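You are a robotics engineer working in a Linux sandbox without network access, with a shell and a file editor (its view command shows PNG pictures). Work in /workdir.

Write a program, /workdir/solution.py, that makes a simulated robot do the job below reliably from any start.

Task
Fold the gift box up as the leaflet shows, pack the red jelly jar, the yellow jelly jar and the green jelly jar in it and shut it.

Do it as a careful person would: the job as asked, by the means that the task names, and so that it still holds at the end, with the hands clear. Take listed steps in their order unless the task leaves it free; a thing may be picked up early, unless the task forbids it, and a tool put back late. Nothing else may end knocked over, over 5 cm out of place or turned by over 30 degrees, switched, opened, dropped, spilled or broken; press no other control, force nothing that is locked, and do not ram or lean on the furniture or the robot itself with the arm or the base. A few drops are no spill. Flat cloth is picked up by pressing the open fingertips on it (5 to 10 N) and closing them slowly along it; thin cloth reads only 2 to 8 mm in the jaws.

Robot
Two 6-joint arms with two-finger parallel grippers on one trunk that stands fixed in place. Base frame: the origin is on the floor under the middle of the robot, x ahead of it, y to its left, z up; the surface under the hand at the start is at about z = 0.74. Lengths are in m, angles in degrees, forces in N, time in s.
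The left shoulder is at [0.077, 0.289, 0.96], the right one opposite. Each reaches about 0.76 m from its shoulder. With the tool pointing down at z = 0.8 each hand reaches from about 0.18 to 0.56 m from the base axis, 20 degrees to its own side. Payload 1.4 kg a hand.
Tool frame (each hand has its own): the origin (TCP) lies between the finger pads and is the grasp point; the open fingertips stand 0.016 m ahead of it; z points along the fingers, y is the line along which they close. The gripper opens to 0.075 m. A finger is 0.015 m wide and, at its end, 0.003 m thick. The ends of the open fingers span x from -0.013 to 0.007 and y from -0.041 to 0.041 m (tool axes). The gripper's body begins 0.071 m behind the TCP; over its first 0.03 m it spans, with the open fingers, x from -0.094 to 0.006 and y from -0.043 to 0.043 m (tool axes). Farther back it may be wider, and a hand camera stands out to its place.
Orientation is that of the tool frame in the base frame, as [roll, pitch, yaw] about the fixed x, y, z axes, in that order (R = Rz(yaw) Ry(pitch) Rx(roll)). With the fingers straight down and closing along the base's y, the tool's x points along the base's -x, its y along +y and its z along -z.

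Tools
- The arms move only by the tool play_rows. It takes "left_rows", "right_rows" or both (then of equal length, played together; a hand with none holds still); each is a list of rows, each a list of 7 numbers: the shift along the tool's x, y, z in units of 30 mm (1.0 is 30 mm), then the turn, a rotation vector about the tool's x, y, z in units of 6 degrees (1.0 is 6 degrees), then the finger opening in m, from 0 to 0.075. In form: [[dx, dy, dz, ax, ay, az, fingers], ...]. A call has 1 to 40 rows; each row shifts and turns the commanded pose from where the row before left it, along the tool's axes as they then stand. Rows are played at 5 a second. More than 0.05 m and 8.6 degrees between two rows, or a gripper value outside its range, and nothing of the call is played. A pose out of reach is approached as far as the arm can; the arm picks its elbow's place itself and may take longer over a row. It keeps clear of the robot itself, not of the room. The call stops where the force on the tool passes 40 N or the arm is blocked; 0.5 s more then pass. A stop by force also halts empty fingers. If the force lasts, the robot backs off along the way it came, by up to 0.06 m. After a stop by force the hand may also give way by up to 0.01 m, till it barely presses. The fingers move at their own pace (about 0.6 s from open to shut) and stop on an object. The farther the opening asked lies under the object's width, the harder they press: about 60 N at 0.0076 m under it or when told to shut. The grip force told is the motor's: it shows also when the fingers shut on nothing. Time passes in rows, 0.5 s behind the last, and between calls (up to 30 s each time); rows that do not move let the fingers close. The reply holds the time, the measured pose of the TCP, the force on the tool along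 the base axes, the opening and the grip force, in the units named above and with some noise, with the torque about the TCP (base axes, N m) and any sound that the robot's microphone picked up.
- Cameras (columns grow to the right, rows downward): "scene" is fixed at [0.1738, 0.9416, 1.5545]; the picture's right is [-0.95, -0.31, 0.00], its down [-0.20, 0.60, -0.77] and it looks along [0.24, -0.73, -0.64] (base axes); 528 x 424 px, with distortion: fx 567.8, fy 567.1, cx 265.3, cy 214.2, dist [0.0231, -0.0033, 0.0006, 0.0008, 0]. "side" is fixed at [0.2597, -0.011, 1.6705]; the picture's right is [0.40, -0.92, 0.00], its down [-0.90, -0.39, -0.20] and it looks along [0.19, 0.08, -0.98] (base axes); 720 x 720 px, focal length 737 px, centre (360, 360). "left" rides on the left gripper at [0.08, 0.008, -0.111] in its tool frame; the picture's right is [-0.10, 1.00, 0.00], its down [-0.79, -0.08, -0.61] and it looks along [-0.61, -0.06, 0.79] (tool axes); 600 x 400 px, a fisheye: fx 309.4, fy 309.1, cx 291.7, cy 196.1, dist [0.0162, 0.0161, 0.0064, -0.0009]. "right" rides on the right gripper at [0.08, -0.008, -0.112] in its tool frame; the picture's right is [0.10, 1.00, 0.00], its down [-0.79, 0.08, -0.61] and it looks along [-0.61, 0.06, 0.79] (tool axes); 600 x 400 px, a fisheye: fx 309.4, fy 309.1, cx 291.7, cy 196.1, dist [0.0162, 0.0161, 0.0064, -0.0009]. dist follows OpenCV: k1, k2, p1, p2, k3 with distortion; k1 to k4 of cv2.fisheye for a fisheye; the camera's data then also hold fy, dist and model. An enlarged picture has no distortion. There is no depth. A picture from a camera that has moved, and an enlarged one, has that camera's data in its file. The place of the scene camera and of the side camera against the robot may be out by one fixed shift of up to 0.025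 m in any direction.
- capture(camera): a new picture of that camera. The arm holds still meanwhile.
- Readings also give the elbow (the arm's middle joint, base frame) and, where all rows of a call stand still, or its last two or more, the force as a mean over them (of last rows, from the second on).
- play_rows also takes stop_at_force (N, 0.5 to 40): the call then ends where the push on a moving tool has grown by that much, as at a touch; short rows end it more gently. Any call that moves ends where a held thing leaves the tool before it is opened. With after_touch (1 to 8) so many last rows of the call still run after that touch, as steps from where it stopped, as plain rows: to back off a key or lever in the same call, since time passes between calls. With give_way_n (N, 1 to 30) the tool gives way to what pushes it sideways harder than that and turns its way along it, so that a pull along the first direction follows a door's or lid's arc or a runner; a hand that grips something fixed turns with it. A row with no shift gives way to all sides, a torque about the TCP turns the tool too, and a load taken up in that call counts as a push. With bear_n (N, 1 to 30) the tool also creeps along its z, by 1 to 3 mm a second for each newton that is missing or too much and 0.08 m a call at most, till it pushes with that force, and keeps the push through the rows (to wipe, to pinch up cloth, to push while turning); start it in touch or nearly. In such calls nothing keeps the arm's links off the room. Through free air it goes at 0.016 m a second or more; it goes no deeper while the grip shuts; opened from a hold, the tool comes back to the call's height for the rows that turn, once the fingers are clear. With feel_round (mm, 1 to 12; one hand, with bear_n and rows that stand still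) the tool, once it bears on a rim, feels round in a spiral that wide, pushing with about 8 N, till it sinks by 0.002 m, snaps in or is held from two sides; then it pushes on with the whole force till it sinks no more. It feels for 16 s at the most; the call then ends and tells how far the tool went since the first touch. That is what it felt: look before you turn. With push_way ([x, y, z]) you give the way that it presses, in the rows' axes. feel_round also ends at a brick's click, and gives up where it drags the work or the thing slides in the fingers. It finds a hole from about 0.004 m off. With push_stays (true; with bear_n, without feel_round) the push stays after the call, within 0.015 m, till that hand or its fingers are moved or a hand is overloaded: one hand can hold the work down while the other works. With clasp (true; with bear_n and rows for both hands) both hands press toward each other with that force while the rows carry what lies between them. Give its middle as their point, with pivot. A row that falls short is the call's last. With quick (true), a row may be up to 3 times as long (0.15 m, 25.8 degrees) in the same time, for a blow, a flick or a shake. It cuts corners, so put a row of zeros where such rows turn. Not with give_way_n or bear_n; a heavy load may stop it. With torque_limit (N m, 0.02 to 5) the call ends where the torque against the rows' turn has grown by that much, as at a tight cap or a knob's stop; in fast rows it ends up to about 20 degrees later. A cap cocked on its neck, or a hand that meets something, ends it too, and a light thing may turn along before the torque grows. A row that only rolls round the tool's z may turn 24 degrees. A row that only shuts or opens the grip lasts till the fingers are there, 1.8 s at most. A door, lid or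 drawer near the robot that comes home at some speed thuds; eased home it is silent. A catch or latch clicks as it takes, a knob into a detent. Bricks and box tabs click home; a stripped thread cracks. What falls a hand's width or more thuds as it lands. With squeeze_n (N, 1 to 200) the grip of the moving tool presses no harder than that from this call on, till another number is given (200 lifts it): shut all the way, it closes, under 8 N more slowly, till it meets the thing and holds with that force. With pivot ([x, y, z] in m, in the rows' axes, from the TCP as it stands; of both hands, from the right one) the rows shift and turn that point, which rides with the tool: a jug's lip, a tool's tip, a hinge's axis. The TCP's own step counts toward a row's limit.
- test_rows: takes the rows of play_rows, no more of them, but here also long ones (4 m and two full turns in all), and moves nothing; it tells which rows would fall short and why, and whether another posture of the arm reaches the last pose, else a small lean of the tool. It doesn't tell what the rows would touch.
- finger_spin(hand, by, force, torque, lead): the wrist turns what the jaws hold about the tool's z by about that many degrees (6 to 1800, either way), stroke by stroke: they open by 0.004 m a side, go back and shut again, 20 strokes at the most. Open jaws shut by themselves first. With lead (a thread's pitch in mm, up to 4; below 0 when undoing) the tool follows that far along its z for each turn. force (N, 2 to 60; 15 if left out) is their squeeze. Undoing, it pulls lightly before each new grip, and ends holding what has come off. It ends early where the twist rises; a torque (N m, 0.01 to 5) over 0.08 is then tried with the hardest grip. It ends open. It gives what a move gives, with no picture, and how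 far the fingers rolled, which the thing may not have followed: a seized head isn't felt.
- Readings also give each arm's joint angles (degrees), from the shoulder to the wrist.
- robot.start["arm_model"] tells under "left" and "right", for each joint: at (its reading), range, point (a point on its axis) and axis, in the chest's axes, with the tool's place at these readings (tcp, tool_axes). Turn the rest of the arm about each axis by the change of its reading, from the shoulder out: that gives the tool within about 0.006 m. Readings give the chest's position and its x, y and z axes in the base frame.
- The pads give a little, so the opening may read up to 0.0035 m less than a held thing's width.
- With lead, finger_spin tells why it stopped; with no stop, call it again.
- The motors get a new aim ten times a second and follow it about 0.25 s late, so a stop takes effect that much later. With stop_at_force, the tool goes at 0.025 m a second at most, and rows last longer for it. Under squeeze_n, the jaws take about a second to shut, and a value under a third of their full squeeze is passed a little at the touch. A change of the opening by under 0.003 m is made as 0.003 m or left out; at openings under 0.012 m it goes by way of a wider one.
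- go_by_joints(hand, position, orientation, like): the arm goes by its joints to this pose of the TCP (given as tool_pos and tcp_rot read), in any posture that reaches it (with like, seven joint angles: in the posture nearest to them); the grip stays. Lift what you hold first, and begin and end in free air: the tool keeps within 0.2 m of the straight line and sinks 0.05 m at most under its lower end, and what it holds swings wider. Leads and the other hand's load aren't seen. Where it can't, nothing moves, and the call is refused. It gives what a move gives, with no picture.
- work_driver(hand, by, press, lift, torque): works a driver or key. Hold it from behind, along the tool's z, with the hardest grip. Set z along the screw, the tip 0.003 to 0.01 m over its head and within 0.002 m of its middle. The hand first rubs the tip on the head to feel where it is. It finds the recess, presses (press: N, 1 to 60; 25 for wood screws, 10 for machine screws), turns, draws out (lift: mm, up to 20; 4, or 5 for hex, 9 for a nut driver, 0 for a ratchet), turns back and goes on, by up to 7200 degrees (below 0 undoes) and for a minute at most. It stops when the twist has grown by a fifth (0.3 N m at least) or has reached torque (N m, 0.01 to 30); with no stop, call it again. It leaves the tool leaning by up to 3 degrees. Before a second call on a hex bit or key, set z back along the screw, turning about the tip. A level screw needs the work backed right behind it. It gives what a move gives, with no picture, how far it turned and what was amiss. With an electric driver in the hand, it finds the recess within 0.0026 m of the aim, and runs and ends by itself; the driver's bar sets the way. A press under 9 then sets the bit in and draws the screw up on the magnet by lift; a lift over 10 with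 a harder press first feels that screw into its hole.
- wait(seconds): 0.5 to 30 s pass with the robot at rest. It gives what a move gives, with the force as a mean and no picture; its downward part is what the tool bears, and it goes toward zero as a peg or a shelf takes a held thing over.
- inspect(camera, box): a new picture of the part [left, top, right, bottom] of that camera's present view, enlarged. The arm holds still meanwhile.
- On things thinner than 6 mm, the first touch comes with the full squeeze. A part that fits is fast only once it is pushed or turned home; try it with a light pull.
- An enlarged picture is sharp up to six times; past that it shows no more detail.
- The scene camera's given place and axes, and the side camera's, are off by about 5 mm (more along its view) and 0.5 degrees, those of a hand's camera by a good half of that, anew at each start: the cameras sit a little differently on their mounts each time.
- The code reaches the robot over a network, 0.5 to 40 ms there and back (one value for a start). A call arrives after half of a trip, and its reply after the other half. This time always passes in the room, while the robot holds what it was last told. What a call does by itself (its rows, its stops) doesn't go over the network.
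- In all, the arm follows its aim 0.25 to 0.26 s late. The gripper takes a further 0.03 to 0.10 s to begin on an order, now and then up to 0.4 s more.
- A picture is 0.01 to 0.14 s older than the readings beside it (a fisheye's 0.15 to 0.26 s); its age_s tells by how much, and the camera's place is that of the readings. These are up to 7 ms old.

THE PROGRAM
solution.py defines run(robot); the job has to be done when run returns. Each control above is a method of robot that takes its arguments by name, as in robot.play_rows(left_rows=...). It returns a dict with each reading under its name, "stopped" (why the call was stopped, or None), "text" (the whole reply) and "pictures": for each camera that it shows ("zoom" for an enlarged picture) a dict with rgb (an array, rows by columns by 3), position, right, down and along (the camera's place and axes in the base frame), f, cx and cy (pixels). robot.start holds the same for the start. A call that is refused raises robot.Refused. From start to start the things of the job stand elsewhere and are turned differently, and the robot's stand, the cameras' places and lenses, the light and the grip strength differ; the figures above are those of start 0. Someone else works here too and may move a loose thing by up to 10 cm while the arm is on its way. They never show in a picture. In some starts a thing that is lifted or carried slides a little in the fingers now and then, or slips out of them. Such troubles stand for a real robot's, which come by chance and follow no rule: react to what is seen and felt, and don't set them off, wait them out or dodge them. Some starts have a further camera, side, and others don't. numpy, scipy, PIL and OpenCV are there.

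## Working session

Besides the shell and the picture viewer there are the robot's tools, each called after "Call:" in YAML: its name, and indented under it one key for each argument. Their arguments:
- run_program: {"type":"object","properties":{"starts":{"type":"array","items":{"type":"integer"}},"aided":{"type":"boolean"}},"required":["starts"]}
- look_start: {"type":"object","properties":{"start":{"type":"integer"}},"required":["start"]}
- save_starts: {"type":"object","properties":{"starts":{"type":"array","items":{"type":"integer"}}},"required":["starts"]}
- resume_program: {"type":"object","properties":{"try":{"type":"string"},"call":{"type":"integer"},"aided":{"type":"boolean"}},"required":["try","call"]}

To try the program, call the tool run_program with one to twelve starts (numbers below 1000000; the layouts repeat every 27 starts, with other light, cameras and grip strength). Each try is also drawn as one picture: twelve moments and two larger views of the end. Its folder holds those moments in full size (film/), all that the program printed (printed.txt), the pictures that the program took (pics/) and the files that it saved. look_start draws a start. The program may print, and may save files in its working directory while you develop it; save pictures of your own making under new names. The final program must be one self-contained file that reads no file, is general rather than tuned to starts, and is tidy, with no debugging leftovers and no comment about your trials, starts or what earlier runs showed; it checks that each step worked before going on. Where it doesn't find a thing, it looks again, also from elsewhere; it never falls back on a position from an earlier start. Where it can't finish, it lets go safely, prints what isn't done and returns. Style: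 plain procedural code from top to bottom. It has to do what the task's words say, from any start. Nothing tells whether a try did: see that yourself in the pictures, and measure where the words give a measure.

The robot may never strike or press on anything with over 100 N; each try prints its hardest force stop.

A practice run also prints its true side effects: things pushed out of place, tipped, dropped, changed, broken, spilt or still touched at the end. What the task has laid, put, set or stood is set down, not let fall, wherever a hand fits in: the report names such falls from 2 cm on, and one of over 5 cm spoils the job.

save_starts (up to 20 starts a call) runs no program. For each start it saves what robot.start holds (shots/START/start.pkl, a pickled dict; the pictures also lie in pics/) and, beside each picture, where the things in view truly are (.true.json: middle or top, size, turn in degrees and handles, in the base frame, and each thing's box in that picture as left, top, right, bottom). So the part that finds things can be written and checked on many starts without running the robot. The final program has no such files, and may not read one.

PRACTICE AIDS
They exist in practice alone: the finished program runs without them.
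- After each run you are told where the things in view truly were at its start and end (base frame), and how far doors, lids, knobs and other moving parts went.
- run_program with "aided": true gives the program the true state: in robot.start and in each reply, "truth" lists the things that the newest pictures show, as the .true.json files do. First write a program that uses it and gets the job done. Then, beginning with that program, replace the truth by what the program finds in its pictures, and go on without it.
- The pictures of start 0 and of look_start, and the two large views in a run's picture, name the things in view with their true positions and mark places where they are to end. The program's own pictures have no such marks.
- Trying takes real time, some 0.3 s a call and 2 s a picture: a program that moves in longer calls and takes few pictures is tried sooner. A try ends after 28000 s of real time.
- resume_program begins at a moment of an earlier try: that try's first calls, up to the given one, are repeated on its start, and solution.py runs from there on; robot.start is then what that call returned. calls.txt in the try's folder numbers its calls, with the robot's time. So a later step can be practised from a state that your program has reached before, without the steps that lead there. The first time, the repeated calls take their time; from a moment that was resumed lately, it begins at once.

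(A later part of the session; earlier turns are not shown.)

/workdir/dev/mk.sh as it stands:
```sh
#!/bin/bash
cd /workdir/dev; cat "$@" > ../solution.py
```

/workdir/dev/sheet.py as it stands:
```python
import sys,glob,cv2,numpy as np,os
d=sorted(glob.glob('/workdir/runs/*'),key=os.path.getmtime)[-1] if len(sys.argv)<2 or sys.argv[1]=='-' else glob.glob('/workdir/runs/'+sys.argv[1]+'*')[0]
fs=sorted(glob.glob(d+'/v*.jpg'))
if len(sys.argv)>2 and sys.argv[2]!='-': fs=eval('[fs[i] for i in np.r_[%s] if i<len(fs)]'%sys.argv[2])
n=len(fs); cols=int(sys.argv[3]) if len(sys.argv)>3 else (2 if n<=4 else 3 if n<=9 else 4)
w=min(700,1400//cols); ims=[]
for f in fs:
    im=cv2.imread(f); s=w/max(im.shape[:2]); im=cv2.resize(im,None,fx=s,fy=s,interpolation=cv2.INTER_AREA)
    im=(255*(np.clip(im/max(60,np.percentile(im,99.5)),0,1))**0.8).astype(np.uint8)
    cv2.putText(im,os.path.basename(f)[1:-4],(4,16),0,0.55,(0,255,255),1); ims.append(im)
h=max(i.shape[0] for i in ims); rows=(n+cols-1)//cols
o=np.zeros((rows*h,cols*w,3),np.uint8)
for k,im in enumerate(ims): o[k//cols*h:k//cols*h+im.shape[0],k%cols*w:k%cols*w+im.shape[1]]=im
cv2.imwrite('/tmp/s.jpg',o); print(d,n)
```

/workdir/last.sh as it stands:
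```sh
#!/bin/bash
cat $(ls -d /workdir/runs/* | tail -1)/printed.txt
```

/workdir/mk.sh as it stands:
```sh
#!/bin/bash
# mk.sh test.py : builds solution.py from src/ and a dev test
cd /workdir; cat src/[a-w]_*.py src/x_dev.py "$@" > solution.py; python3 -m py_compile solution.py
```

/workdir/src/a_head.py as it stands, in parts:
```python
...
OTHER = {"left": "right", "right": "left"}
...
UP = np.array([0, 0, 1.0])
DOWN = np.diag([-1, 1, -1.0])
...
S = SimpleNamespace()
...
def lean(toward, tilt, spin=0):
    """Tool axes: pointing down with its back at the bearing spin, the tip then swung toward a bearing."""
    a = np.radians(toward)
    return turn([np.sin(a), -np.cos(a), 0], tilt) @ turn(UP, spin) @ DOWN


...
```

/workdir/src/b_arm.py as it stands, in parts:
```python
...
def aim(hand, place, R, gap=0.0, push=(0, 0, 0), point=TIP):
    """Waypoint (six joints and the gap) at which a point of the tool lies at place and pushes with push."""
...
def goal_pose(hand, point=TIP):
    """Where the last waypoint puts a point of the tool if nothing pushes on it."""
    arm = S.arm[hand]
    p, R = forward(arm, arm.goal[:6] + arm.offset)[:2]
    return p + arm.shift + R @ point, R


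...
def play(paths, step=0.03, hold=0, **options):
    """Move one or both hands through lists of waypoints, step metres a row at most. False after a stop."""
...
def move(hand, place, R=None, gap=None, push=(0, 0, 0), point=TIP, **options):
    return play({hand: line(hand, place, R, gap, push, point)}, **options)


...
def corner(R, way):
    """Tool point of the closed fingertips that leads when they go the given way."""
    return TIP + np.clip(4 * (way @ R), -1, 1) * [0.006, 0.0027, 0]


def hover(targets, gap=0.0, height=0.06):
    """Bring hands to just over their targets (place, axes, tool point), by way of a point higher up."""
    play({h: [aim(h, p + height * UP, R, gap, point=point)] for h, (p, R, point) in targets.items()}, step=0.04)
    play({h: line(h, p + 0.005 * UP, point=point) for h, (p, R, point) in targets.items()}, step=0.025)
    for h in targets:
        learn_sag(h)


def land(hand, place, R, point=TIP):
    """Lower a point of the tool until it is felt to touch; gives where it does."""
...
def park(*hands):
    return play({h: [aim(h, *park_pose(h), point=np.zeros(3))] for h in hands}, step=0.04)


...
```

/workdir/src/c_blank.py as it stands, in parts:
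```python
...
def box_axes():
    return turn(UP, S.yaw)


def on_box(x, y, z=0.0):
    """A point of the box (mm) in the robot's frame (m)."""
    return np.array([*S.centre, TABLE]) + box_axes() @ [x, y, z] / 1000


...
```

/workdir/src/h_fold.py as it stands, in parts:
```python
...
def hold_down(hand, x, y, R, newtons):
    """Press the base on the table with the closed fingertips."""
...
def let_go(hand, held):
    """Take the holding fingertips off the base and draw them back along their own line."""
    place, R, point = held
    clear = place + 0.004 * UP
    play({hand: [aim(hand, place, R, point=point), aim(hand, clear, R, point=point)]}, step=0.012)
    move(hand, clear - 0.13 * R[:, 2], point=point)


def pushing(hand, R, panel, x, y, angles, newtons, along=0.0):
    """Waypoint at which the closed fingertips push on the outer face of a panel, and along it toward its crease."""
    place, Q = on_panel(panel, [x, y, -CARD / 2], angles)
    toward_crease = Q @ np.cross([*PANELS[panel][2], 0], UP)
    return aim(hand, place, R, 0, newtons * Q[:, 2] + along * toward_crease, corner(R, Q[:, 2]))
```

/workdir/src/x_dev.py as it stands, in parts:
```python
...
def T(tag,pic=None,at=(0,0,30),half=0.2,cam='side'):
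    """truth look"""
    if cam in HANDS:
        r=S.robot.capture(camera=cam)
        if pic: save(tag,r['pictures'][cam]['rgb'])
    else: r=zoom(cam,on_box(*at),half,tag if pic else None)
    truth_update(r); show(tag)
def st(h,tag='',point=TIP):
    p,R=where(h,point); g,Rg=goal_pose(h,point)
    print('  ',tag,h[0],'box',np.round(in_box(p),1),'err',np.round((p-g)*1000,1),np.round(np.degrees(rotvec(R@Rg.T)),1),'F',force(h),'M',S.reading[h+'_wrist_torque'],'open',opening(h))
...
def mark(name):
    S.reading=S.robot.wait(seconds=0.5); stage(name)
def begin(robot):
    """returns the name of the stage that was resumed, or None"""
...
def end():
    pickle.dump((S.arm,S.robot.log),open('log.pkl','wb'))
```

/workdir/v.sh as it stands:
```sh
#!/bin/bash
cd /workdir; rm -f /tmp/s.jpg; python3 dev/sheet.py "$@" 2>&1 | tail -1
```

Call:
resume_program:
  try: "032_start19"
  call: 136
  aided: true

```text
start 19: the program ran to its end; ended at 202 s after 26 calls; force stops 0; side effects: gift lid is still touched; picture: runs/034_start19/film.png
truly, at the start (base frame, m): gift box middle [0.478, 0.036, 0.741], turned -84.0 degrees; red jelly jar middle [0.467, -0.251, 0.761], turned 82.0 degrees; gift box inside top [0.482, 0.036, 0.742], turned -84.0 degrees; yellow jelly jar middle [0.615, -0.329, 0.761], turned 88.0 degrees; green jelly jar middle [0.62, -0.232, 0.761], turned -156.0 degrees; gift box front wall middle [0.399, 0.027, 0.741], turned to 0.0 degrees (shut 90.0, open 0.0); gift box left front ear middle [0.389, 0.138, 0.741], turned to -0.0 degrees (shut 90.0, open 0.0); gift box right inner wall middle [0.497, -0.145, 0.741], turned to -0.0 degrees (shut 90.0, open 0.0); gift box right front ear middle [0.411, -0.083, 0.741],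 turned to -0.0 degrees (shut 90.0, open 0.0); gift box right wall top middle [0.493, -0.115, 0.741], turned to -0.0 degrees (shut 90.0, open 0.0); gift box right outer wall middle [0.49, -0.084, 0.741], turned to -0.0 degrees (shut 90.0, open 0.0); gift box left outer wall middle [0.466, 0.155, 0.741], turned to -0.0 degrees (shut 90.0, open 0.0); gift box left wall top middle [0.462, 0.186, 0.741], turned to -0.0 degrees (shut 90.0, open 0.0); gift box left inner wall middle [0.459, 0.216, 0.741], turned to -0.0 degrees (shut 90.0, open 0.0); gift box right back ear middle [0.567, -0.066, 0.741], turned to 0.0 degrees (shut 90.0, open 0.0); gift box back wall middle [0.558, 0.044, 0.741], turned to -0.0 degrees (shut 90.0, open 0.0)
truly, at the end (base frame, m): gift box middle [0.429, 0.064, 0.741], turned 1.0 degrees; red jelly jar middle [0.467, -0.251, 0.761], turned 82.0 degrees; gift box inside top [0.429, 0.068, 0.742], turned 1.0 degrees; yellow jelly jar middle [0.615, -0.329, 0.761], turned 88.0 degrees; green jelly jar middle [0.62, -0.232, 0.761], turned -156.0 degrees; gift box lid middle [0.428, 0.127, 0.78], turned to 136.8 degrees (shut 90.0, open 0.0); gift box back wall middle [0.427, 0.143, 0.749], turned to 15.5 degrees (shut 90.0, open 0.0); gift box tuck flap middle [0.429, 0.058, 0.81], turned to 11.5 degrees (shut 90.0, open 0.0); gift box right lid wing middle [0.532, 0.129, 0.781], turned to -1.3 degrees (shut 90.0, open 0.0); gift box left lid wing middle [0.324, 0.124, 0.781], turned to -1.3 degrees (shut 90.0, open 0.0); gift box right back ear middle [0.538, 0.144, 0.748], turned to 0.6 degrees (shut 90.0, open 0.0); gift box left back ear middle [0.317, 0.139, 0.749], turned to 1.0 degrees (shut 90.0, open 0.0); gift box front wall middle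 [0.431, -0.015, 0.748], turned to 13.9 degrees (shut 90.0, open 0.0); gift box right outer wall middle [0.549, 0.067, 0.741], turned to 0.0 degrees (shut 90.0, open 0.0); gift box left outer wall middle [0.309, 0.061, 0.741], turned to -0.4 degrees (shut 90.0, open 0.0); gift box right front ear middle [0.542, -0.011, 0.748], turned to 0.1 degrees (shut 90.0, open 0.0)
truly, parts that move: gift box front wall turns from 90 (shut) to 0 (open) degrees: 0 at the start, 0 to 13.9 on the way, 13.9 at the end; gift box left front ear turns from 90 (shut) to 0 (open) degrees: -0 at the start, -0 to -0 on the way, 0 at the end; gift box right inner wall turns from 90 (shut) to 0 (open) degrees: -0 at the start, -0 to -0 on the way, -0 at the end; gift box right front ear turns from 90 (shut) to 0 (open) degrees: -0 at the start, -0 to 0.1 on the way, 0.1 at the end; gift box right wall top turns from 90 (shut) to 0 (open) degrees: -0 at the start, -0 to -0 on the way, 0 at the end; gift box right outer wall turns from 90 (shut) to 0 (open) degrees: -0 at the start, -0 to -0 on the way, 0 at the end; gift box left outer wall turns from 90 (shut) to 0 (open) degrees: -0 at the start, -0.5 to -0 on the way, -0.4 at the end; gift box left wall top turns from 90 (shut) to 0 (open) degrees: -0 at the start, -0 to -0 on the way, -0 at the end
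resumed 032_start19_crimped 172_267_395_996_269_-397_990 172_267_395_996_269_-397_990
   held r box [ 45.2 -27.6   0.4] err [15.5 31.1 39.6] [11.2 -2.3  1.8] F [ 0.8 -2.3 20. ] M [0.22, 0.06, 0.0] open 0.0
   landed l box [  6.6 271.3  -1.4] err [1.5 1.3 3.1] [-0.3  0.2 -0.1] F [-1.2  1.7  4.3] M [0.05, -0.02, -0.01] open 0.0
   in l box [  5.  255.2  -1.2] err [-1.6  3.9 -1.8] [0.  0.6 0.3] F [0.2 3.8 1.2] M [0.0, -0.03, -0.03] open 0.0
>> in front=14 tuck=17 | c [429.3  39.8] yaw 0.9 
   35 l box [  0.2 209.4 106.8] err [-4.4  1.9 -2. ] [ 0.6  1.3 -0.1] F [2.  2.  0.3] M [0.04, -0.02, -0.03] open 0.0
>> 35 front=14 back=20 lid=14 tuck=23 | c [429.2  39.7] yaw 0.9 
   85 l box [ 1.8 56.3 57.5] err [-2.4  1.3  0.9] [-0.3  1.   0.1] F [0.4 1.3 1.6] M [0.0, -0.02, 0.02] open 0.0
>> 85 front=14 back=30 lid=119 tuck=16 | c [429.2  39.8] yaw 0.8 
   122 l box [ 1.5 26.  41.5] err [-3.2  2.4 -2.4] [0.1 1.5 0.2] F [0.2 2.1 2.1] M [0.0, 0.02, 0.01] open 0.0
>> 122 front=14 back=28 lid=142 tuck=5 | c [429.   39.6] yaw 1.0 
   alone l box [ 1.7 27.5 37.9] err [-3.1 -0.6  0.5] [-1.1  1.5  0.1] F [-0.4  0.8  1.7] M [-0.04, -0.02, 0.03] open 0.0
>> alone front=14 back=25 wing-=-4 lid=146 tuck=11 wing+=-4 | c [429.7  39.1] yaw 1.4 
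   143 l box [ 3.6 12.7 28.7] err [-1.1 -0.6  2.5] [-1.   1.5  0.2] F [-2.3  0.6  2.7] M [-0.01, -0.04, -0.02] open 0.0
>> 143 front=14 back=42 wing-=-5 lid=147 tuck=11 wing+=-5 | c [429.7  39. ] yaw 1.3 
>> released front=14 back=16 lid=137 tuck=12 | c [429.4  64. ] yaw 1.3
```

```bash
cd /workdir; ./last.sh | head -n -8; ./v.sh
```

```text
resumed 032_start19_crimped 172_267_395_996_269_-397_990 172_267_395_996_269_-397_990
   held r box [ 45.2 -27.6   0.4] err [15.5 31.1 39.6] [11.2 -2.3  1.8] F [ 0.8 -2.3 20. ] M [0.22, 0.06, 0.0] open 0.0
   landed l box [  6.6 271.3  -1.4] err [1.5 1.3 3.1] [-0.3  0.2 -0.1] F [-1.2  1.7  4.3] M [0.05, -0.02, -0.01] open 0.0
   in l box [  5.  255.2  -1.2] err [-1.6  3.9 -1.8] [0.  0.6 0.3] F [0.2 3.8 1.2] M [0.0, -0.03, -0.03] open 0.0
>> in front=14 tuck=17 | c [429.3  39.8] yaw 0.9 
   35 l box [  0.2 209.4 106.8] err [-4.4  1.9 -2. ] [ 0.6  1.3 -0.1] F [2.  2.  0.3] M [0.04, -0.02, -0.03] open 0.0
>> 35 front=14 back=20 lid=14 tuck=23 | c [429.2  39.7] yaw 0.9 
   85 l box [ 1.8 56.3 57.5] err [-2.4  1.3  0.9] [-0.3  1.   0.1] F [0.4 1.3 1.6] M [0.0, -0.02, 0.02] open 0.0
/workdir/runs/034_start19 7
```

View /tmp/s.jpg

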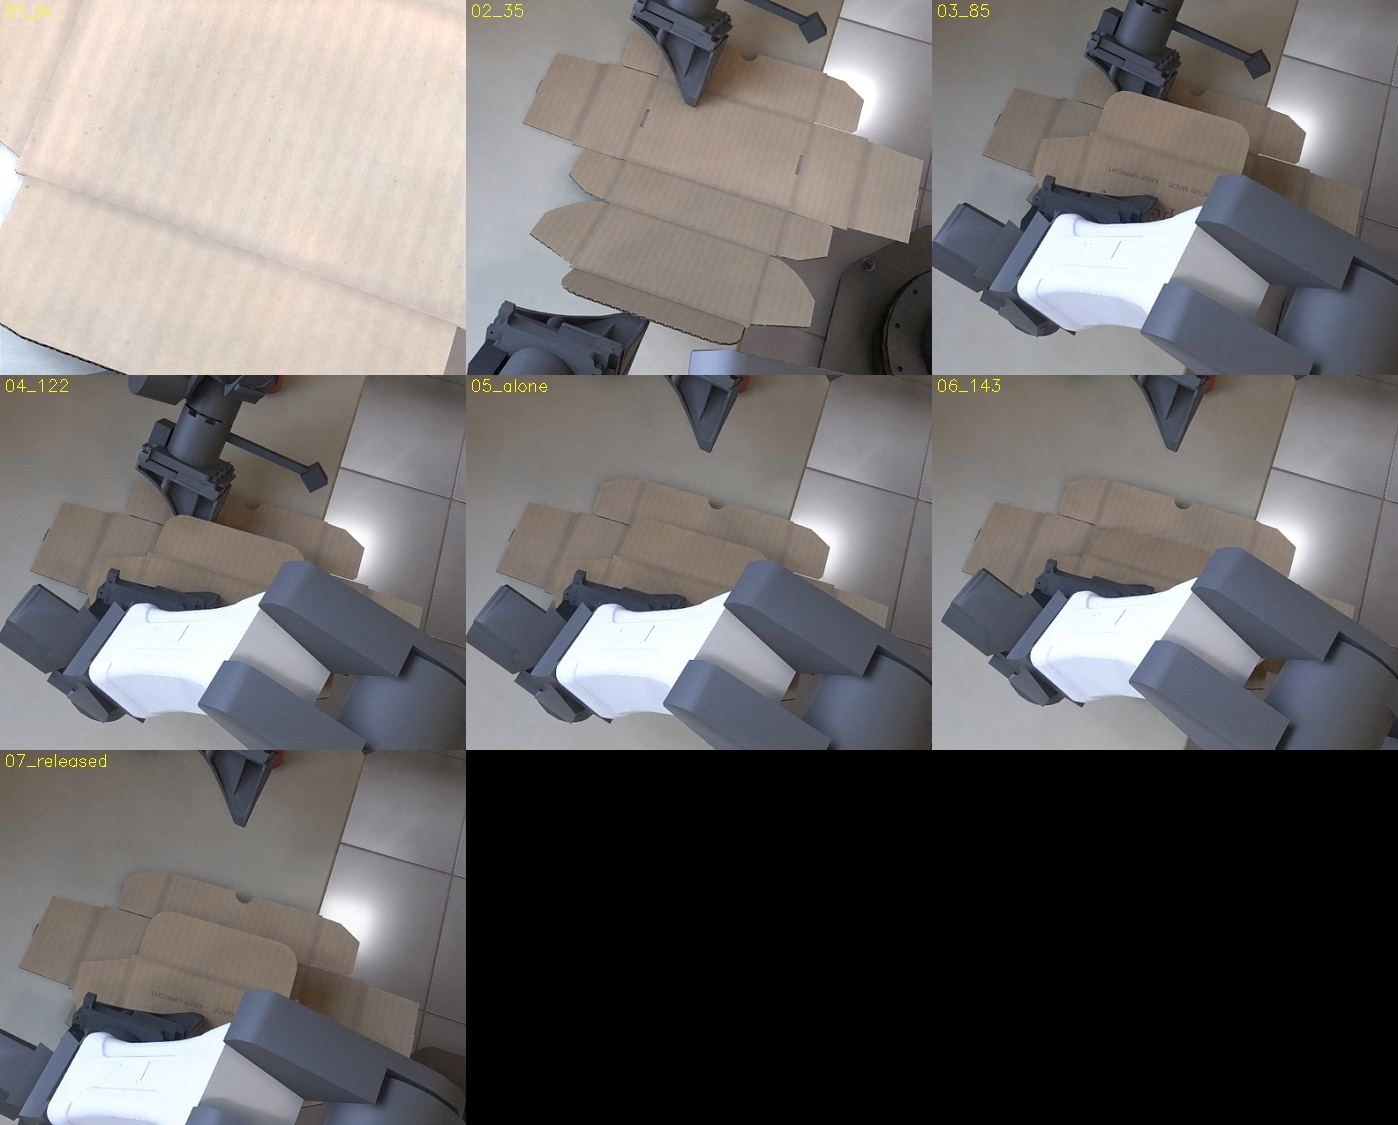

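```bash
cd /workdir; cat > dev/t5.py <<'E'
def run(robot):
    at=begin(robot)
    if at=='crimped':
        held=hold_down('right',44,-35,lean(77,43,-6),16); st('right','held',held[2]); T('held')
        R=lean(-90,52,0); x=5
        pt=corner(R,-UP); P=on_box(x,270,0)
        hover({'left':(P,R,pt)}); P1=land('left',P,R,pt); st('left','landed',pt)
        play({'left':[aim('left',P1+0.002*UP,R,point=pt),aim('left',P1+0.002*UP-0.022*box_axes()[:,1],R,point=pt)]},step=0.008); st('left','in',pt); T('in')
        def arc(pairs,F=0,along=0):
            return [pushing('left',R,'back',x,51+r,{'back':a},F*50/r,along) for a,r in pairs]
        play({'left':arc([(a,194) for a in (6,15,25,35)],2.5)},step=0.02); st('left','35'); T('35')
        play({'left':arc([(a,194) for a in range(45,90,10)],2.5)},step=0.025); st('left','85'); T('85',1,(0,50,100),0.2,'scene')
        play({'left':arc([(a,194) for a in range(95,130,10)],2.5)},step=0.025); st('left','125'); T('125',1,(0,50,100),0.2,'scene')
        play({'left':arc([(a,194) for a in range(115,45,-10)],0)},step=0.03); st('left','55'); T('55',1,(0,50,100),0.2,'scene')
        play({'left':arc([(50,150),(45,110),(45,75),(55,52)],0)},step=0.03); st('left','low'); T('low',1,(0,50,100),0.2,'scene')
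        play({'left':arc([(a,50) for a in range(65,130,10)],2.5)},step=0.01); st('left','122'); T('122',1,(0,0,50),0.2,'scene')
        play({'left':arc([(125,50)],2.5,2.5)},step=0.01)
        let_go('right',held); st('left','alone'); T('alone',1,(0,0,50),0.2,'scene')
        play({'left':arc([(130,50),(137,50),(143,50)],2.5,2.5)},step=0.01); st('left','143'); T('143',1,(0,0,50),0.2,'scene')
        play({'left':arc([(130,52),(115,52),(100,52),(85,52),(70,52),(60,52)],0)},step=0.015); T('released',1,(0,0,50),0.2,'scene')
        p,_=goal_pose('left'); move('left',p-0.1*R[:,2]); T('out'); mark('back')
    end()
E
./mk.sh dev/t5.py
```

```text
(no output)
```

Call:
resume_program:
  try: "032_start19"
  call: 136
  aided: true

```text
start 19: the program ran to its end; ended at 213 s after 37 calls; force stops 0; side effects: none; picture: runs/035_start19/film.png
truly, at the start (base frame, m): gift box middle [0.478, 0.036, 0.741], turned -84.0 degrees; red jelly jar middle [0.467, -0.251, 0.761], turned 82.0 degrees; gift box inside top [0.482, 0.036, 0.742], turned -84.0 degrees; yellow jelly jar middle [0.615, -0.329, 0.761], turned 88.0 degrees; green jelly jar middle [0.62, -0.232, 0.761], turned -156.0 degrees; gift box front wall middle [0.399, 0.027, 0.741], turned to 0.0 degrees (shut 90.0, open 0.0); gift box left front ear middle [0.389, 0.138, 0.741], turned to -0.0 degrees (shut 90.0, open 0.0); gift box right inner wall middle [0.497, -0.145, 0.741], turned to -0.0 degrees (shut 90.0, open 0.0); gift box right front ear middle [0.411, -0.083, 0.741], turned to -0.0 degrees (shut 90.0, open 0.0); gift box right wall top middle [0.493, -0.115, 0.741], turned to -0.0 degrees (shut 90.0, open 0.0); gift box right outer wall middle [0.49, -0.084,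 0.741], turned to -0.0 degrees (shut 90.0, open 0.0); gift box left outer wall middle [0.466, 0.155, 0.741], turned to -0.0 degrees (shut 90.0, open 0.0); gift box left wall top middle [0.462, 0.186, 0.741], turned to -0.0 degrees (shut 90.0, open 0.0); gift box left inner wall middle [0.459, 0.216, 0.741], turned to -0.0 degrees (shut 90.0, open 0.0); gift box right back ear middle [0.567, -0.066, 0.741], turned to 0.0 degrees (shut 90.0, open 0.0); gift box back wall middle [0.558, 0.044, 0.741], turned to -0.0 degrees (shut 90.0, open 0.0)
truly, at the end (base frame, m): gift box middle [0.428, -0.007, 0.741], turned 0.0 degrees; red jelly jar middle [0.467, -0.251, 0.761], turned 82.0 degrees; gift box inside top [0.428, -0.003, 0.742], turned 0.0 degrees; yellow jelly jar middle [0.615, -0.329, 0.761], turned 88.0 degrees; green jelly jar middle [0.62, -0.232, 0.761], turned -156.0 degrees; gift box tuck flap middle [0.429, 0.133, 0.9], turned to 15.6 degrees (shut 90.0, open 0.0); gift box front wall middle [0.428, -0.086, 0.748], turned to 13.9 degrees (shut 90.0, open 0.0); gift box lid middle [0.429, 0.095, 0.835], turned to -15.1 degrees (shut 90.0, open 0.0); gift box right front ear middle [0.538, -0.085, 0.748], turned to 0.1 degrees (shut 90.0, open 0.0); gift box right lid wing middle [0.533, 0.094, 0.836], turned to 0.8 degrees (shut 90.0, open 0.0); gift box left lid wing middle [0.325, 0.095, 0.836], turned to 1.0 degrees (shut 90.0, open 0.0); gift box back wall middle [0.429, 0.055, 0.768], turned to 68.8 degrees (shut 90.0, open 0.0); gift box right outer wall middle [0.548, -0.008, 0.741], turned to -0.0 degrees (shut 90.0, open 0.0); gift box left front ear middle [0.317, -0.084, 0.748], turned to 0.0 degrees (shut 90.0, open 0.0); gift box right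 back ear middle [0.539, 0.053, 0.766], turned to -0.8 degrees (shut 90.0, open 0.0); gift box right wall top middle [0.58, -0.008, 0.741], turned to 0.0 degrees (shut 90.0, open 0.0)
truly, parts that move: gift box front wall turns from 90 (shut) to 0 (open) degrees: 0 at the start, 0 to 13.9 on the way, 13.9 at the end; gift box left front ear turns from 90 (shut) to 0 (open) degrees: -0 at the start, -0 to -0 on the way, 0 at the end; gift box right inner wall turns from 90 (shut) to 0 (open) degrees: -0 at the start, -0 to -0 on the way, -0 at the end; gift box right front ear turns from 90 (shut) to 0 (open) degrees: -0 at the start, -0 to 0.1 on the way, 0.1 at the end; gift box right wall top turns from 90 (shut) to 0 (open) degrees: -0 at the start, -0 to -0 on the way, 0 at the end; gift box right outer wall turns from 90 (shut) to 0 (open) degrees: -0 at the start, -0 to -0 on the way, -0 at the end; gift box left outer wall turns from 90 (shut) to 0 (open) degrees: -0 at the start, -0.7 to -0 on the way, -0.7 at the end; gift box left wall top turns from 90 (shut) to 0 (open) degrees: -0 at the start, -0 to -0 on the way, -0 at the end
resumed 032_start19_crimped 172_267_395_996_269_-397_990 172_267_395_996_269_-397_990
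   held r box [ 45.8 -30.3   0.5] err [13.6 27.2 35.3] [ 9.6 -2.   1.8] F [ 0.6 -2.2 17.7] M [0.19, 0.06, 0.0] open 0.0
>> held front=14 tuck=14 | c [429.3  39. ] yaw 1.2 
   landed l box [  6.2 271.1  -1.1] err [1.2 1.2 5.9] [-0.4  0.3  0.4] F [-0.6  2.5  4.5] M [0.0, -0.04, -0.06] open 0.0
   in l box [  5.4 250.9  -0.5] err [-0.9  1.8 -1.4] [0.  0.5 0.2] F [ 2.4  1.8 -1.5] M [-0.03, 0.01, 0.01] open 0.0
>> in front=14 tuck=19 | c [429.1  39.1] yaw 1.1 
   35 l box [  0.9 213.4 109.1] err [-3.7  2.6 -1.9] [0.3 1.2 0.2] F [ 1.9  0.9 -0.8] M [0.01, -0.01, -0.03] open 0.0
>> 35 front=14 back=22 lid=12 tuck=20 | c [429.2  39.1] yaw 1.1 
   85 l box [  1.4  69.5 190.9] err [-3.1  0.  -1.8] [-0.3  1.1  0.6] F [2.1 1.2 0.4] M [0.0, 0.01, -0.02] open 0.0
>> 85 front=14 back=73 lid=12 tuck=22 | c [429.2  39. ] yaw 1.1 
   125 l box [  3.3 -59.5 160.5] err [-1.3 -0.   1.1] [0.5 0.7 0.1] F [-1.9  1.5 -0.4] M [-0.01, -0.04, 0.02] open 0.0
>> 125 front=14 back=115 lid=9 tuck=20 | c [429.2  39.1] yaw 1.1 
   55 l box [  2.5 166.9 160.7] err [-2.2  2.3  3.6] [-0.2  0.8  0.1] F [-2.4 -1.2 -0.6] M [0.0, 0.05, 0.02] open 0.0
>> 55 front=14 back=52 tuck=16 | c [429.2  39. ] yaw 1.1 
   low l box [ 2.  80.8 54.1] err [-2.6 -2.5 13.3] [-4.3  1.   0.3] F [-2.4  4.   5.8] M [-0.09, -0.32, 0.15] open 0.0
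>> low front=14 back=85 lid=-38 tuck=16 | c [429.1  39.2] yaw 1.1 
   122 l box [ 1.7 24.7 39.2] err [-2.9  2.4 -1.6] [0.8 1.  0.3] F [-0.1  1.   1.6] M [0.0, -0.03, -0.03] open 0.0
>> 122 front=14 back=125 lid=-14 tuck=16 | c [429.2  39.1] yaw 1.1 
   alone l box [ 1.8 26.  34.8] err [-3.  -0.9  0.4] [-0.7  1.6  0.1] F [-0.7  0.9  2.2] M [-0.01, 0.03, 0.02] open 0.0
>> alone front=14 back=127 lid=-14 tuck=16 | c [429.1  39. ] yaw 1.2 
   143 l box [ 2.8 14.7 28.3] err [-2.  -0.3  3.3] [-0.6  1.4  0.3] F [-1.9  0.5  3.3] M [0.01, 0.01, 0.01] open 0.0
>> 143 front=14 back=138 lid=-15 tuck=16 | c [430.2  33.3] yaw 1.0 
>> released front=14 back=69 lid=-15 tuck=16 | c [428.3  -7.1] yaw -0.4 
>> out front=14 back=69 lid=-15 tuck=16 | c [428.3  -7. ] yaw -0.4 
== STAGE back try 035_start19 call 173 clock 212.8
```

```bash
cd /workdir; cat > dev/t5.py <<'E'
def arc(hand,R,wall,x,pairs,F=0,along=0):
    s=1 if wall=='back' else -1
    return [pushing(hand,R,wall,x,s*(51+r),{wall:a},F*50/r,along) for a,r in pairs]
def get_under(hand,R,x,y):
    pt=corner(R,-UP); s=np.sign(y); P=on_box(x,y+s*10,0)
    hover({hand:(P,R,pt)}); P1=land(hand,P,R,pt)
    play({hand:[aim(hand,P1+0.002*UP,R,point=pt),aim(hand,P1+0.002*UP-0.022*s*box_axes()[:,1],R,point=pt)]},step=0.008)
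def finish(hand,R,wall,x,held,top=150):
    A=lambda *a,**k:{hand:arc(hand,R,wall,x,*a,**k)}
    play(A([(a,53) for a in range(85,125,10)],2.5),step=0.012)
    play(A([(125,50)],2.5,2.5),step=0.01); st(hand,'125'); T('125')
    let_go(OTHER[hand],held); T('alone')
    play(A([(132,48),(140,45),(top,42)],2.5,3),step=0.008); st(hand,'top'); T('top',1,(0,0,50),0.2,'side')
    play(A([(140,39),(130,36),(120,33)],2,3),step=0.01); st(hand,'120'); T('120')
    play(A([(105,30),(90,28),(70,28)],0.5,1),step=0.012); T('released')
    p,_=goal_pose(hand); move(hand,p-0.1*R[:,2]); T('out')
def run(robot):
    at=begin(robot)
    if at=='crimped':
        held=hold_down('right',44,-35,lean(77,43,-6),16); T('held')
        R=lean(-90,52,0); x=5
        get_under('left',R,x,260)
        play({'left':arc('left',R,'back',x,[(a,194) for a in (6,*range(15,130,10))],2.5)},step=0.025)
        play({'left':arc('left',R,'back',x,[(115,194),(105,194),(95,192),(90,170),(87,130),(85,90),(83,55)],1)},step=0.03); st('left','low'); T('low')
        finish('left',R,'back',x,held)
        mark('back'); at='back'
    if at=='back':
        R=lean(88,52,5); x=-45
        move('left',goal_pose('left')[0]+[0,0.05,0.15]); 
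        Rh=lean(50,11,-3); play({'left':[aim('left',on_box(30,15,230),Rh)]}); T('over',1,(0,0,50),0.25,'scene')
        held=hold_down('left',30,15,Rh,16); T('held',1,(0,0,50),0.2,'side')
        get_under('right',R,x,-107); T('under')
        play({'right':arc('right',R,'front',x,[(a,48) for a in range(25,80,10)],2.5)},step=0.012); T('75',1,(0,0,50),0.2,'side')
        finish('right',R,'front',x,held)
        mark('front')
    end()
E
./mk.sh dev/t5.py
```

```text
(no output)
```

Call:
resume_program:
  try: "032_start19"
  call: 136
  aided: true

```text
start 19: the program crashed; ended at 209 s after 30 calls; force stops 0; side effects: none; picture: runs/036_start19/film.png
truly, at the start (base frame, m): gift box middle [0.478, 0.036, 0.741], turned -84.0 degrees; red jelly jar middle [0.467, -0.251, 0.761], turned 82.0 degrees; gift box inside top [0.482, 0.036, 0.742], turned -84.0 degrees; yellow jelly jar middle [0.615, -0.329, 0.761], turned 88.0 degrees; green jelly jar middle [0.62, -0.232, 0.761], turned -156.0 degrees; gift box front wall middle [0.399, 0.027, 0.741], turned to 0.0 degrees (shut 90.0, open 0.0); gift box left front ear middle [0.389, 0.138, 0.741], turned to -0.0 degrees (shut 90.0, open 0.0); gift box right inner wall middle [0.497, -0.145, 0.741], turned to -0.0 degrees (shut 90.0, open 0.0); gift box right front ear middle [0.411, -0.083, 0.741], turned to -0.0 degrees (shut 90.0, open 0.0); gift box right wall top middle [0.493, -0.115, 0.741], turned to -0.0 degrees (shut 90.0, open 0.0); gift box right outer wall middle [0.49, -0.084, 0.741], turned to -0.0 degrees (shut 90.0, open 0.0); gift box left outer wall middle [0.466, 0.155, 0.741], turned to -0.0 degrees (shut 90.0, open 0.0); gift box left wall top middle [0.462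, 0.186, 0.741], turned to -0.0 degrees (shut 90.0, open 0.0); gift box left inner wall middle [0.459, 0.216, 0.741], turned to -0.0 degrees (shut 90.0, open 0.0); gift box right back ear middle [0.567, -0.066, 0.741], turned to 0.0 degrees (shut 90.0, open 0.0); gift box back wall middle [0.558, 0.044, 0.741], turned to -0.0 degrees (shut 90.0, open 0.0)
truly, at the end (base frame, m): gift box middle [0.43, 0.019, 0.741], turned 2.0 degrees; red jelly jar middle [0.467, -0.251, 0.761], turned 82.0 degrees; gift box inside top [0.43, 0.023, 0.742], turned 2.0 degrees; yellow jelly jar middle [0.615, -0.329, 0.761], turned 88.0 degrees; green jelly jar middle [0.62, -0.232, 0.761], turned -156.0 degrees; gift box lid middle [0.428, 0.1, 0.844], turned to 0.3 degrees (shut 90.0, open 0.0); gift box front wall middle [0.432, -0.06, 0.748], turned to 13.9 degrees (shut 90.0, open 0.0); gift box tuck flap middle [0.427, 0.115, 0.918], turned to 14.6 degrees (shut 90.0, open 0.0); gift box back wall middle [0.428, 0.078, 0.769], turned to 73.4 degrees (shut 90.0, open 0.0); gift box right lid wing middle [0.532, 0.104, 0.846], turned to 0.8 degrees (shut 90.0, open 0.0); gift box left lid wing middle [0.324, 0.097, 0.846], turned to 1.0 degrees (shut 90.0, open 0.0); gift box right front ear middle [0.543, -0.055, 0.748], turned to 0.1 degrees (shut 90.0, open 0.0); gift box left front ear middle [0.322, -0.062, 0.748], turned to 0.0 degrees (shut 90.0, open 0.0); gift box right back ear middle [0.539, 0.081, 0.767], turned to -1.0 degrees (shut 90.0, open 0.0); gift box left back ear middle [0.318, 0.075, 0.767], turned to -1.0 degrees (shut 90.0, open 0.0); gift box right outer wall middle [0.55, 0.022, 0.741], turned to 0.0 degrees (shut 90.0, open 0.0)
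truly, parts that move: gift box front wall turns from 90 (shut) to 0 (open) degrees: 0 at the start, 0 to 13.9 on the way, 13.9 at the end; gift box left front ear turns from 90 (shut) to 0 (open) degrees: -0 at the start, -0 to -0 on the way, 0 at the end; gift box right inner wall turns from 90 (shut) to 0 (open) degrees: -0 at the start, -0 to -0 on the way, -0 at the end; gift box right front ear turns from 90 (shut) to 0 (open) degrees: -0 at the start, -0 to 0.1 on the way, 0.1 at the end; gift box right wall top turns from 90 (shut) to 0 (open) degrees: -0 at the start, -0 to -0 on the way, 0 at the end; gift box right outer wall turns from 90 (shut) to 0 (open) degrees: -0 at the start, -0 to -0 on the way, 0 at the end; gift box left outer wall turns from 90 (shut) to 0 (open) degrees: -0 at the start, -2.5 to -0 on the way, -1.9 at the end; gift box left wall top turns from 90 (shut) to 0 (open) degrees: -0 at the start, -0 to -0 on the way, -0 at the end
resumed 032_start19_crimped 172_267_395_996_269_-397_990 172_267_395_996_269_-397_990
>> held front=14 tuck=14 | c [429.3  39. ] yaw 1.2 
   low l box [ 1.9 62.1 55.4] err [-2.6  3.2  0.9] [-0.2  0.9  0.1] F [-1.2  0.8  1.6] M [0.01, -0.01, 0.01] open 0.0
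>> low front=14 back=83 tuck=16 | c [429.1  39.2] yaw 1.1 
   125 l box [ 0.7 26.3 34.2] err [-4.1 -0.6 -0.2] [-0.8  1.5  0.3] F [-2.   0.8  2.5] M [0.01, -0.04, 0.01] open 0.0
>> 125 front=14 back=126 tuck=16 | c [429.1  39.3] yaw 1.0 
>> alone front=14 back=126 tuck=16 | c [429.2  39.1] yaw 1.2 
   top l box [ 1.7 16.7 24.2] err [-3.1 -3.4 10.4] [-2.8  2.   0.3] F [-1.9  3.3  7.4] M [-0.02, -0.07, 0.01] open 0.0
>> top front=14 back=144 outer-=-2 backE-=-4 backE+=-4 lid=-2 tuck=15 | c [429.8  36.9] yaw 1.2 
   120 l box [-0.3 40.7 23.3] err [-5.1  0.9  2.9] [-1.2  1.7  0.1] F [0.7 1.4 0.9] M [-0.03, 0.0, 0.0] open 0.0
>> 120 front=14 back=119 outer-=-2 tuck=15 | c [429.6  35.9] yaw 1.3 
>> released front=14 back=73 outer-=-2 tuck=15 | c [430.2  18.8] yaw 1.9 
>> out front=14 back=73 outer-=-2 tuck=15 | c [430.3  18.8] yaw 1.9 
== STAGE back try 036_start19 call 166 clock 208.5
Traceback (most recent call last):
  File "solution.py", line 683, in run
    move('left',goal_pose('left')[0]+[0,0.05,0.15]);
    ~~~~^^^^^^^^^^^^^^^^^^^^^^^^^^^^^^^^^^^^^^^^^^^
  File "solution.py", line 207, in move
    return play({hand: line(hand, place, R, gap, push, point)}, **options)
                       ~~~~^^^^^^^^^^^^^^^^^^^^^^^^^^^^^^^^^^
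  File "solution.py", line 202, in line
    return [aim(hand, p0 + (place - p0) * t, R0 @ rotmat(swing * t), gap, push, point)
            ~~~^^^^^^^^^^^^^^^^^^^^^^^^^^^^^^^^^^^^^^^^^^^^^^^^^^^^^^^^^^^^^^^^^^^^^^^
  File "solution.py", line 135, in aim
    raise Trouble("the %s hand cannot reach %s" % (hand, np.round(place, 3)))
<run_path>.Trouble: the left hand cannot reach [0.433 0.227 0.976]
```

```bash
cd /workdir; ./last.sh | head -n 14; ./v.sh
```

```text
resumed 032_start19_crimped 172_267_395_996_269_-397_990 172_267_395_996_269_-397_990
>> held front=14 tuck=14 | c [429.3  39. ] yaw 1.2 
   low l box [ 1.9 62.1 55.4] err [-2.6  3.2  0.9] [-0.2  0.9  0.1] F [-1.2  0.8  1.6] M [0.01, -0.01, 0.01] open 0.0
>> low front=14 back=83 tuck=16 | c [429.1  39.2] yaw 1.1 
   125 l box [ 0.7 26.3 34.2] err [-4.1 -0.6 -0.2] [-0.8  1.5  0.3] F [-2.   0.8  2.5] M [0.01, -0.04, 0.01] open 0.0
>> 125 front=14 back=126 tuck=16 | c [429.1  39.3] yaw 1.0 
>> alone front=14 back=126 tuck=16 | c [429.2  39.1] yaw 1.2 
   top l box [ 1.7 16.7 24.2] err [-3.1 -3.4 10.4] [-2.8  2.   0.3] F [-1.9  3.3  7.4] M [-0.02, -0.07, 0.01] open 0.0
>> top front=14 back=144 outer-=-2 backE-=-4 backE+=-4 lid=-2 tuck=15 | c [429.8  36.9] yaw 1.2 
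   120 l box [-0.3 40.7 23.3] err [-5.1  0.9  2.9] [-1.2  1.7  0.1] F [0.7 1.4 0.9] M [-0.03, 0.0, 0.0] open 0.0
>> 120 front=14 back=119 outer-=-2 tuck=15 | c [429.6  35.9] yaw 1.3 
>> released front=14 back=73 outer-=-2 tuck=15 | c [430.2  18.8] yaw 1.9 
>> out front=14 back=73 outer-=-2 tuck=15 | c [430.3  18.8] yaw 1.9 
== STAGE back try 036_start19 call 166 clock 208.5
/workdir/runs/036_start19 1
```

View /tmp/s.jpg

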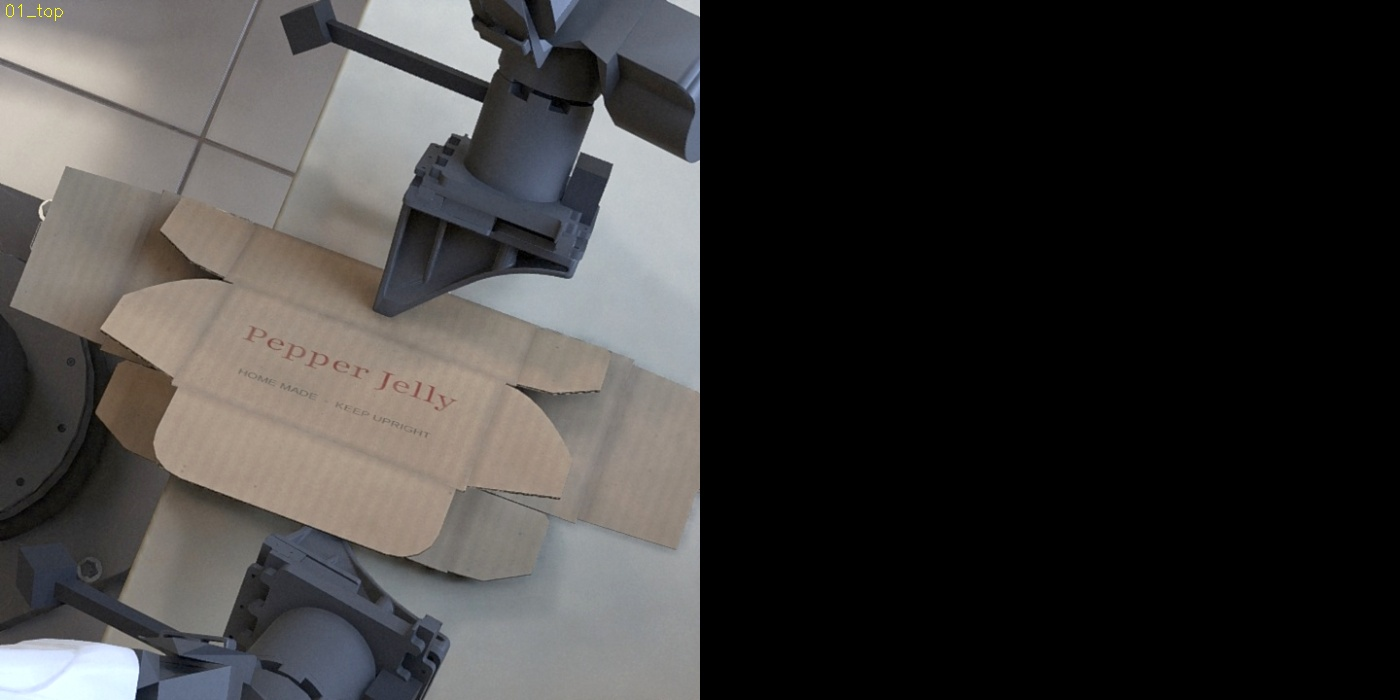

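```bash
cd /workdir; cat > dev/t5.py <<'E'
def arc(hand,R,wall,x,pairs,F=0,along=0):
    s=1 if wall=='back' else -1
    return [pushing(hand,R,wall,x,s*(51+r),{wall:a},F*50/r,along) for a,r in pairs]
def get_under(hand,R,x,y):
    pt=corner(R,-UP); s=np.sign(y); P=on_box(x,y+s*10,0)
    hover({hand:(P,R,pt)}); P1=land(hand,P,R,pt)
    play({hand:[aim(hand,P1+0.002*UP,R,point=pt),aim(hand,P1+0.002*UP-0.022*s*box_axes()[:,1],R,point=pt)]},step=0.008)
def finish(hand,R,wall,x,held,top=158):
    A=lambda *a,**k:{hand:arc(hand,R,wall,x,*a,**k)}
    play(A([(a,53) for a in range(85,125,10)],2.5),step=0.012)
    play(A([(125,50)],2.5,2.5),step=0.01); st(hand,'125'); T('125')
    o=OTHER[hand]; let_go(o,held)
    if wall=='back': move(o,goal_pose(o)[0]+[0,-0.1,0])
    T('alone')
    play(A([(132,48),(140,46)],2.5,3),step=0.008)
    for F in (6,10,14):
        play(A([(top,45)],F,3),step=0.008); st(hand,'top'); T('top',F==14,(0,0,50),0.2,'side')
    play(A([(140,39),(130,36),(120,33)],2,3),step=0.01); st(hand,'120'); T('120')
    play(A([(105,30),(90,28),(70,28)],0.5,1),step=0.012); T('released')
    p,_=goal_pose(hand); move(hand,p-0.1*R[:,2]); T('out')
def run(robot):
    at=begin(robot)
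    if at=='crimped':
        held=hold_down('right',44,-35,lean(77,43,-6),16); T('held')
        R=lean(-90,52,0); x=5
        get_under('left',R,x,260)
        play({'left':arc('left',R,'back',x,[(a,194) for a in (6,*range(15,130,10))],2.5)},step=0.025)
        play({'left':arc('left',R,'back',x,[(115,194),(105,194),(95,192),(90,170),(87,130),(85,90),(83,55)],1)},step=0.03); st('left','low'); T('low')
        finish('left',R,'back',x,held)
        park('left')
        mark('back'); at='back'
    if at=='back':
        R=lean(88,52,5); x=-45
        Rh=lean(50,11,-3); play({'left':[aim('left',np.array([0.28,0.2,0.98]),DOWN),aim('left',np.array([0.28,S.centre[1]-0.01,0.98]),DOWN),aim('left',on_box(-30,0,130),Rh)]}); T('over',1,(0,0,50),0.25,'scene')
        held=hold_down('left',10,12,Rh,16); T('held',1,(0,0,50),0.2,'side')
        get_under('right',R,x,-107); T('under')
        play({'right':arc('right',R,'front',x,[(a,48) for a in range(25,80,10)],2.5)},step=0.012); T('75',1,(0,0,50),0.2,'side')
        finish('right',R,'front',x,held,152)
        mark('front')
    end()
E
./mk.sh dev/t5.py
```

```text
(no output)
```

Call:
resume_program:
  try: "032_start19"
  call: 136
  aided: true

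```text
start 19: the program crashed; ended at 235 s after 56 calls; force stops 0; side effects: gift front is still touched; picture: runs/037_start19/film.png
truly, at the start (base frame, m): gift box middle [0.478, 0.036, 0.741], turned -84.0 degrees; red jelly jar middle [0.467, -0.251, 0.761], turned 82.0 degrees; gift box inside top [0.482, 0.036, 0.742], turned -84.0 degrees; yellow jelly jar middle [0.615, -0.329, 0.761], turned 88.0 degrees; green jelly jar middle [0.62, -0.232, 0.761], turned -156.0 degrees; gift box front wall middle [0.399, 0.027, 0.741], turned to 0.0 degrees (shut 90.0, open 0.0); gift box left front ear middle [0.389, 0.138, 0.741], turned to -0.0 degrees (shut 90.0, open 0.0); gift box right inner wall middle [0.497, -0.145, 0.741], turned to -0.0 degrees (shut 90.0, open 0.0); gift box right front ear middle [0.411, -0.083, 0.741], turned to -0.0 degrees (shut 90.0, open 0.0); gift box right wall top middle [0.493, -0.115, 0.741], turned to -0.0 degrees (shut 90.0, open 0.0); gift box right outer wall middle [0.49, -0.084, 0.741], turned to -0.0 degrees (shut 90.0, open 0.0); gift box left outer wall middle [0.466, 0.155, 0.741], turned to -0.0 degrees (shut 90.0, open 0.0); gift box left wall top middle [0.462, 0.186, 0.741], turned to -0.0 degrees (shut 90.0, open 0.0); gift box left inner wall middle [0.459, 0.216, 0.741], turned to -0.0 degrees (shut 90.0, open 0.0); gift box right back ear middle [0.567, -0.066, 0.741], turned to 0.0 degrees (shut 90.0, open 0.0); gift box back wall middle [0.558, 0.044, 0.741], turned to -0.0 degrees (shut 90.0, open 0.0)
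truly, at the end (base frame, m): gift box middle [0.443, 0.016, 0.741], turned 0.0 degrees; red jelly jar middle [0.467, -0.251, 0.761], turned 82.0 degrees; gift box inside top [0.444, 0.02, 0.742], turned 0.0 degrees; yellow jelly jar middle [0.615, -0.329, 0.761], turned 88.0 degrees; green jelly jar middle [0.62, -0.232, 0.761], turned -156.0 degrees; gift box back wall middle [0.444, 0.073, 0.77], turned to 78.4 degrees (shut 90.0, open 0.0); gift box front wall middle [0.443, -0.018, 0.764], turned to 126.7 degrees (shut 90.0, open 0.0); gift box left front ear middle [0.333, -0.018, 0.763], turned to 0.0 degrees (shut 90.0, open 0.0); gift box left outer wall middle [0.324, 0.017, 0.741], turned to 0.0 degrees (shut 90.0, open 0.0); gift box lid middle [0.444, 0.088, 0.847], turned to 0.4 degrees (shut 90.0, open 0.0); gift box left back ear middle [0.334, 0.077, 0.767], turned to -8.3 degrees (shut 90.0, open 0.0); gift box right back ear middle [0.554, 0.075, 0.767], turned to -8.3 degrees (shut 90.0, open 0.0); gift box right front ear middle [0.554, -0.02, 0.763], turned to 0.1 degrees (shut 90.0, open 0.0); gift box left wall top middle [0.292, 0.017, 0.741], turned to -0.0 degrees (shut 90.0, open 0.0); gift box right outer wall middle [0.563, 0.015, 0.741], turned to 0.0 degrees (shut 90.0, open 0.0); gift box left lid wing middle [0.34, 0.089, 0.848], turned to 1.0 degrees (shut 90.0, open 0.0)
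truly, parts that move: gift box front wall turns from 90 (shut) to 0 (open) degrees: 0 at the start, 0 to 126.8 on the way, 126.7 at the end; gift box left front ear turns from 90 (shut) to 0 (open) degrees: -0 at the start, -0 to -0 on the way, 0 at the end; gift box right inner wall turns from 90 (shut) to 0 (open) degrees: -0 at the start, -0 to -0 on the way, -0 at the end; gift box right front ear turns from 90 (shut) to 0 (open) degrees: -0 at the start, -0 to 0.1 on the way, 0.1 at the end; gift box right wall top turns from 90 (shut) to 0 (open) degrees: -0 at the start, -0 to -0 on the way, 0 at the end; gift box right outer wall turns from 90 (shut) to 0 (open) degrees: -0 at the start, -0 to -0 on the way, 0 at the end; gift box left outer wall turns from 90 (shut) to 0 (open) degrees: -0 at the start, -2.1 to -0 on the way, 0 at the end; gift box left wall top turns from 90 (shut) to 0 (open) degrees: -0 at the start, -0 to -0 on the way, -0 at the end
] [-8.9  2.6 -0.4] F [ 1.   3.4 15. ] M [-0.16, -0.09, 0.07] open 0.0
>> top front=14 back=152 outer-=-2 backE-=-22 backE+=-22 tuck=16 | c [432.   17.1] yaw -0.0 
   120 l box [ 2.5 39.5 23.7] err [-2.5 -0.1  3.5] [-1.   1.2  0.1] F [-1.   0.3  1.3] M [-0.01, 0.02, 0.0] open 0.0
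>> 120 front=14 back=122 outer-=-2 backE-=-8 backE+=-8 tuck=16 | c [432.   16.9] yaw 0.3 
>> released front=14 back=84 outer-=-2 backE-=-8 backE+=-8 tuck=16 | c [432.1  15.8] yaw 0.1 
>> out front=14 back=84 outer-=-2 backE-=-8 backE+=-8 tuck=16 | c [432.  16.] yaw 0.0 
== STAGE back try 037_start19 call 173 clock 215.9
   ! 174 ['left hand out of reach, approached as far as the arm can: row 11 (row 11: joint 4 at its end (1 is at the shoulder); short by 0.01 m and 0.0 degrees)']
>> over front=14 back=84 outer-=-2 backE-=-8 backE+=-8 tuck=16 | c [432.1  15.8] yaw 0.1 
>> held front=14 back=78 backE-=-8 backE+=-8 tuck=16 | c [443.4  15.2] yaw -0.4 
>> under front=20 back=78 backE-=-8 backE+=-8 tuck=16 | c [443.4  15.7] yaw -0.4 
>> 75 front=74 back=78 backE-=-8 backE+=-8 tuck=16 | c [443.5  15.8] yaw -0.4 
   125 r box [-40.6 -23.1  38.8] err [4.4 3.9 4.1] [ 0.9  0.3 -0.3] F [-1.4 -1.4  2.2] M [0.02, -0.01, 0.05] open 0.0
>> 125 front=127 back=78 backE-=-8 backE+=-8 tuck=16 | c [443.5  15.8] yaw -0.4 
Traceback (most recent call last):
  File "solution.py", line 692, in run
    finish('right',R,'front',x,held,152)
    ~~~~~~^^^^^^^^^^^^^^^^^^^^^^^^^^^^^^
  File "solution.py", line 666, in finish
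    o=OTHER[hand]; let_go(o,held)
                   ~~~~~~^^^^^^^^
  File "solution.py", line 569, in let_go
    move(hand, clear - 0.13 * R[:, 2], point=point)
    ~~~~^^^^^^^^^^^^^^^^^^^^^^^^^^^^^^^^^^^^^^^^^^^
  File "solution.py", line 207, in move
    return play({hand: line(hand, place, R, gap, push, point)}, **options)
                       ~~~~^^^^^^^^^^^^^^^^^^^^^^^^^^^^^^^^^^
  File "solution.py", line 202, in line
    return [aim(hand, p0 + (place - p0) * t, R0 @ rotmat(swing * t), gap, push, point)
            ~~~^^^^^^^^^^^^^^^^^^^^^^^^^^^^^^^^^^^^^^^^^^^^^^^^^^^^^^^^^^^^^^^^^^^^^^^
  File "solution.py", line 135, in aim
    raise Trouble("the %s hand cannot reach %s" % (hand, np.round(place, 3)))
<run_path>.Trouble: the left hand cannot reach [0.424 0.013 0.874]
```

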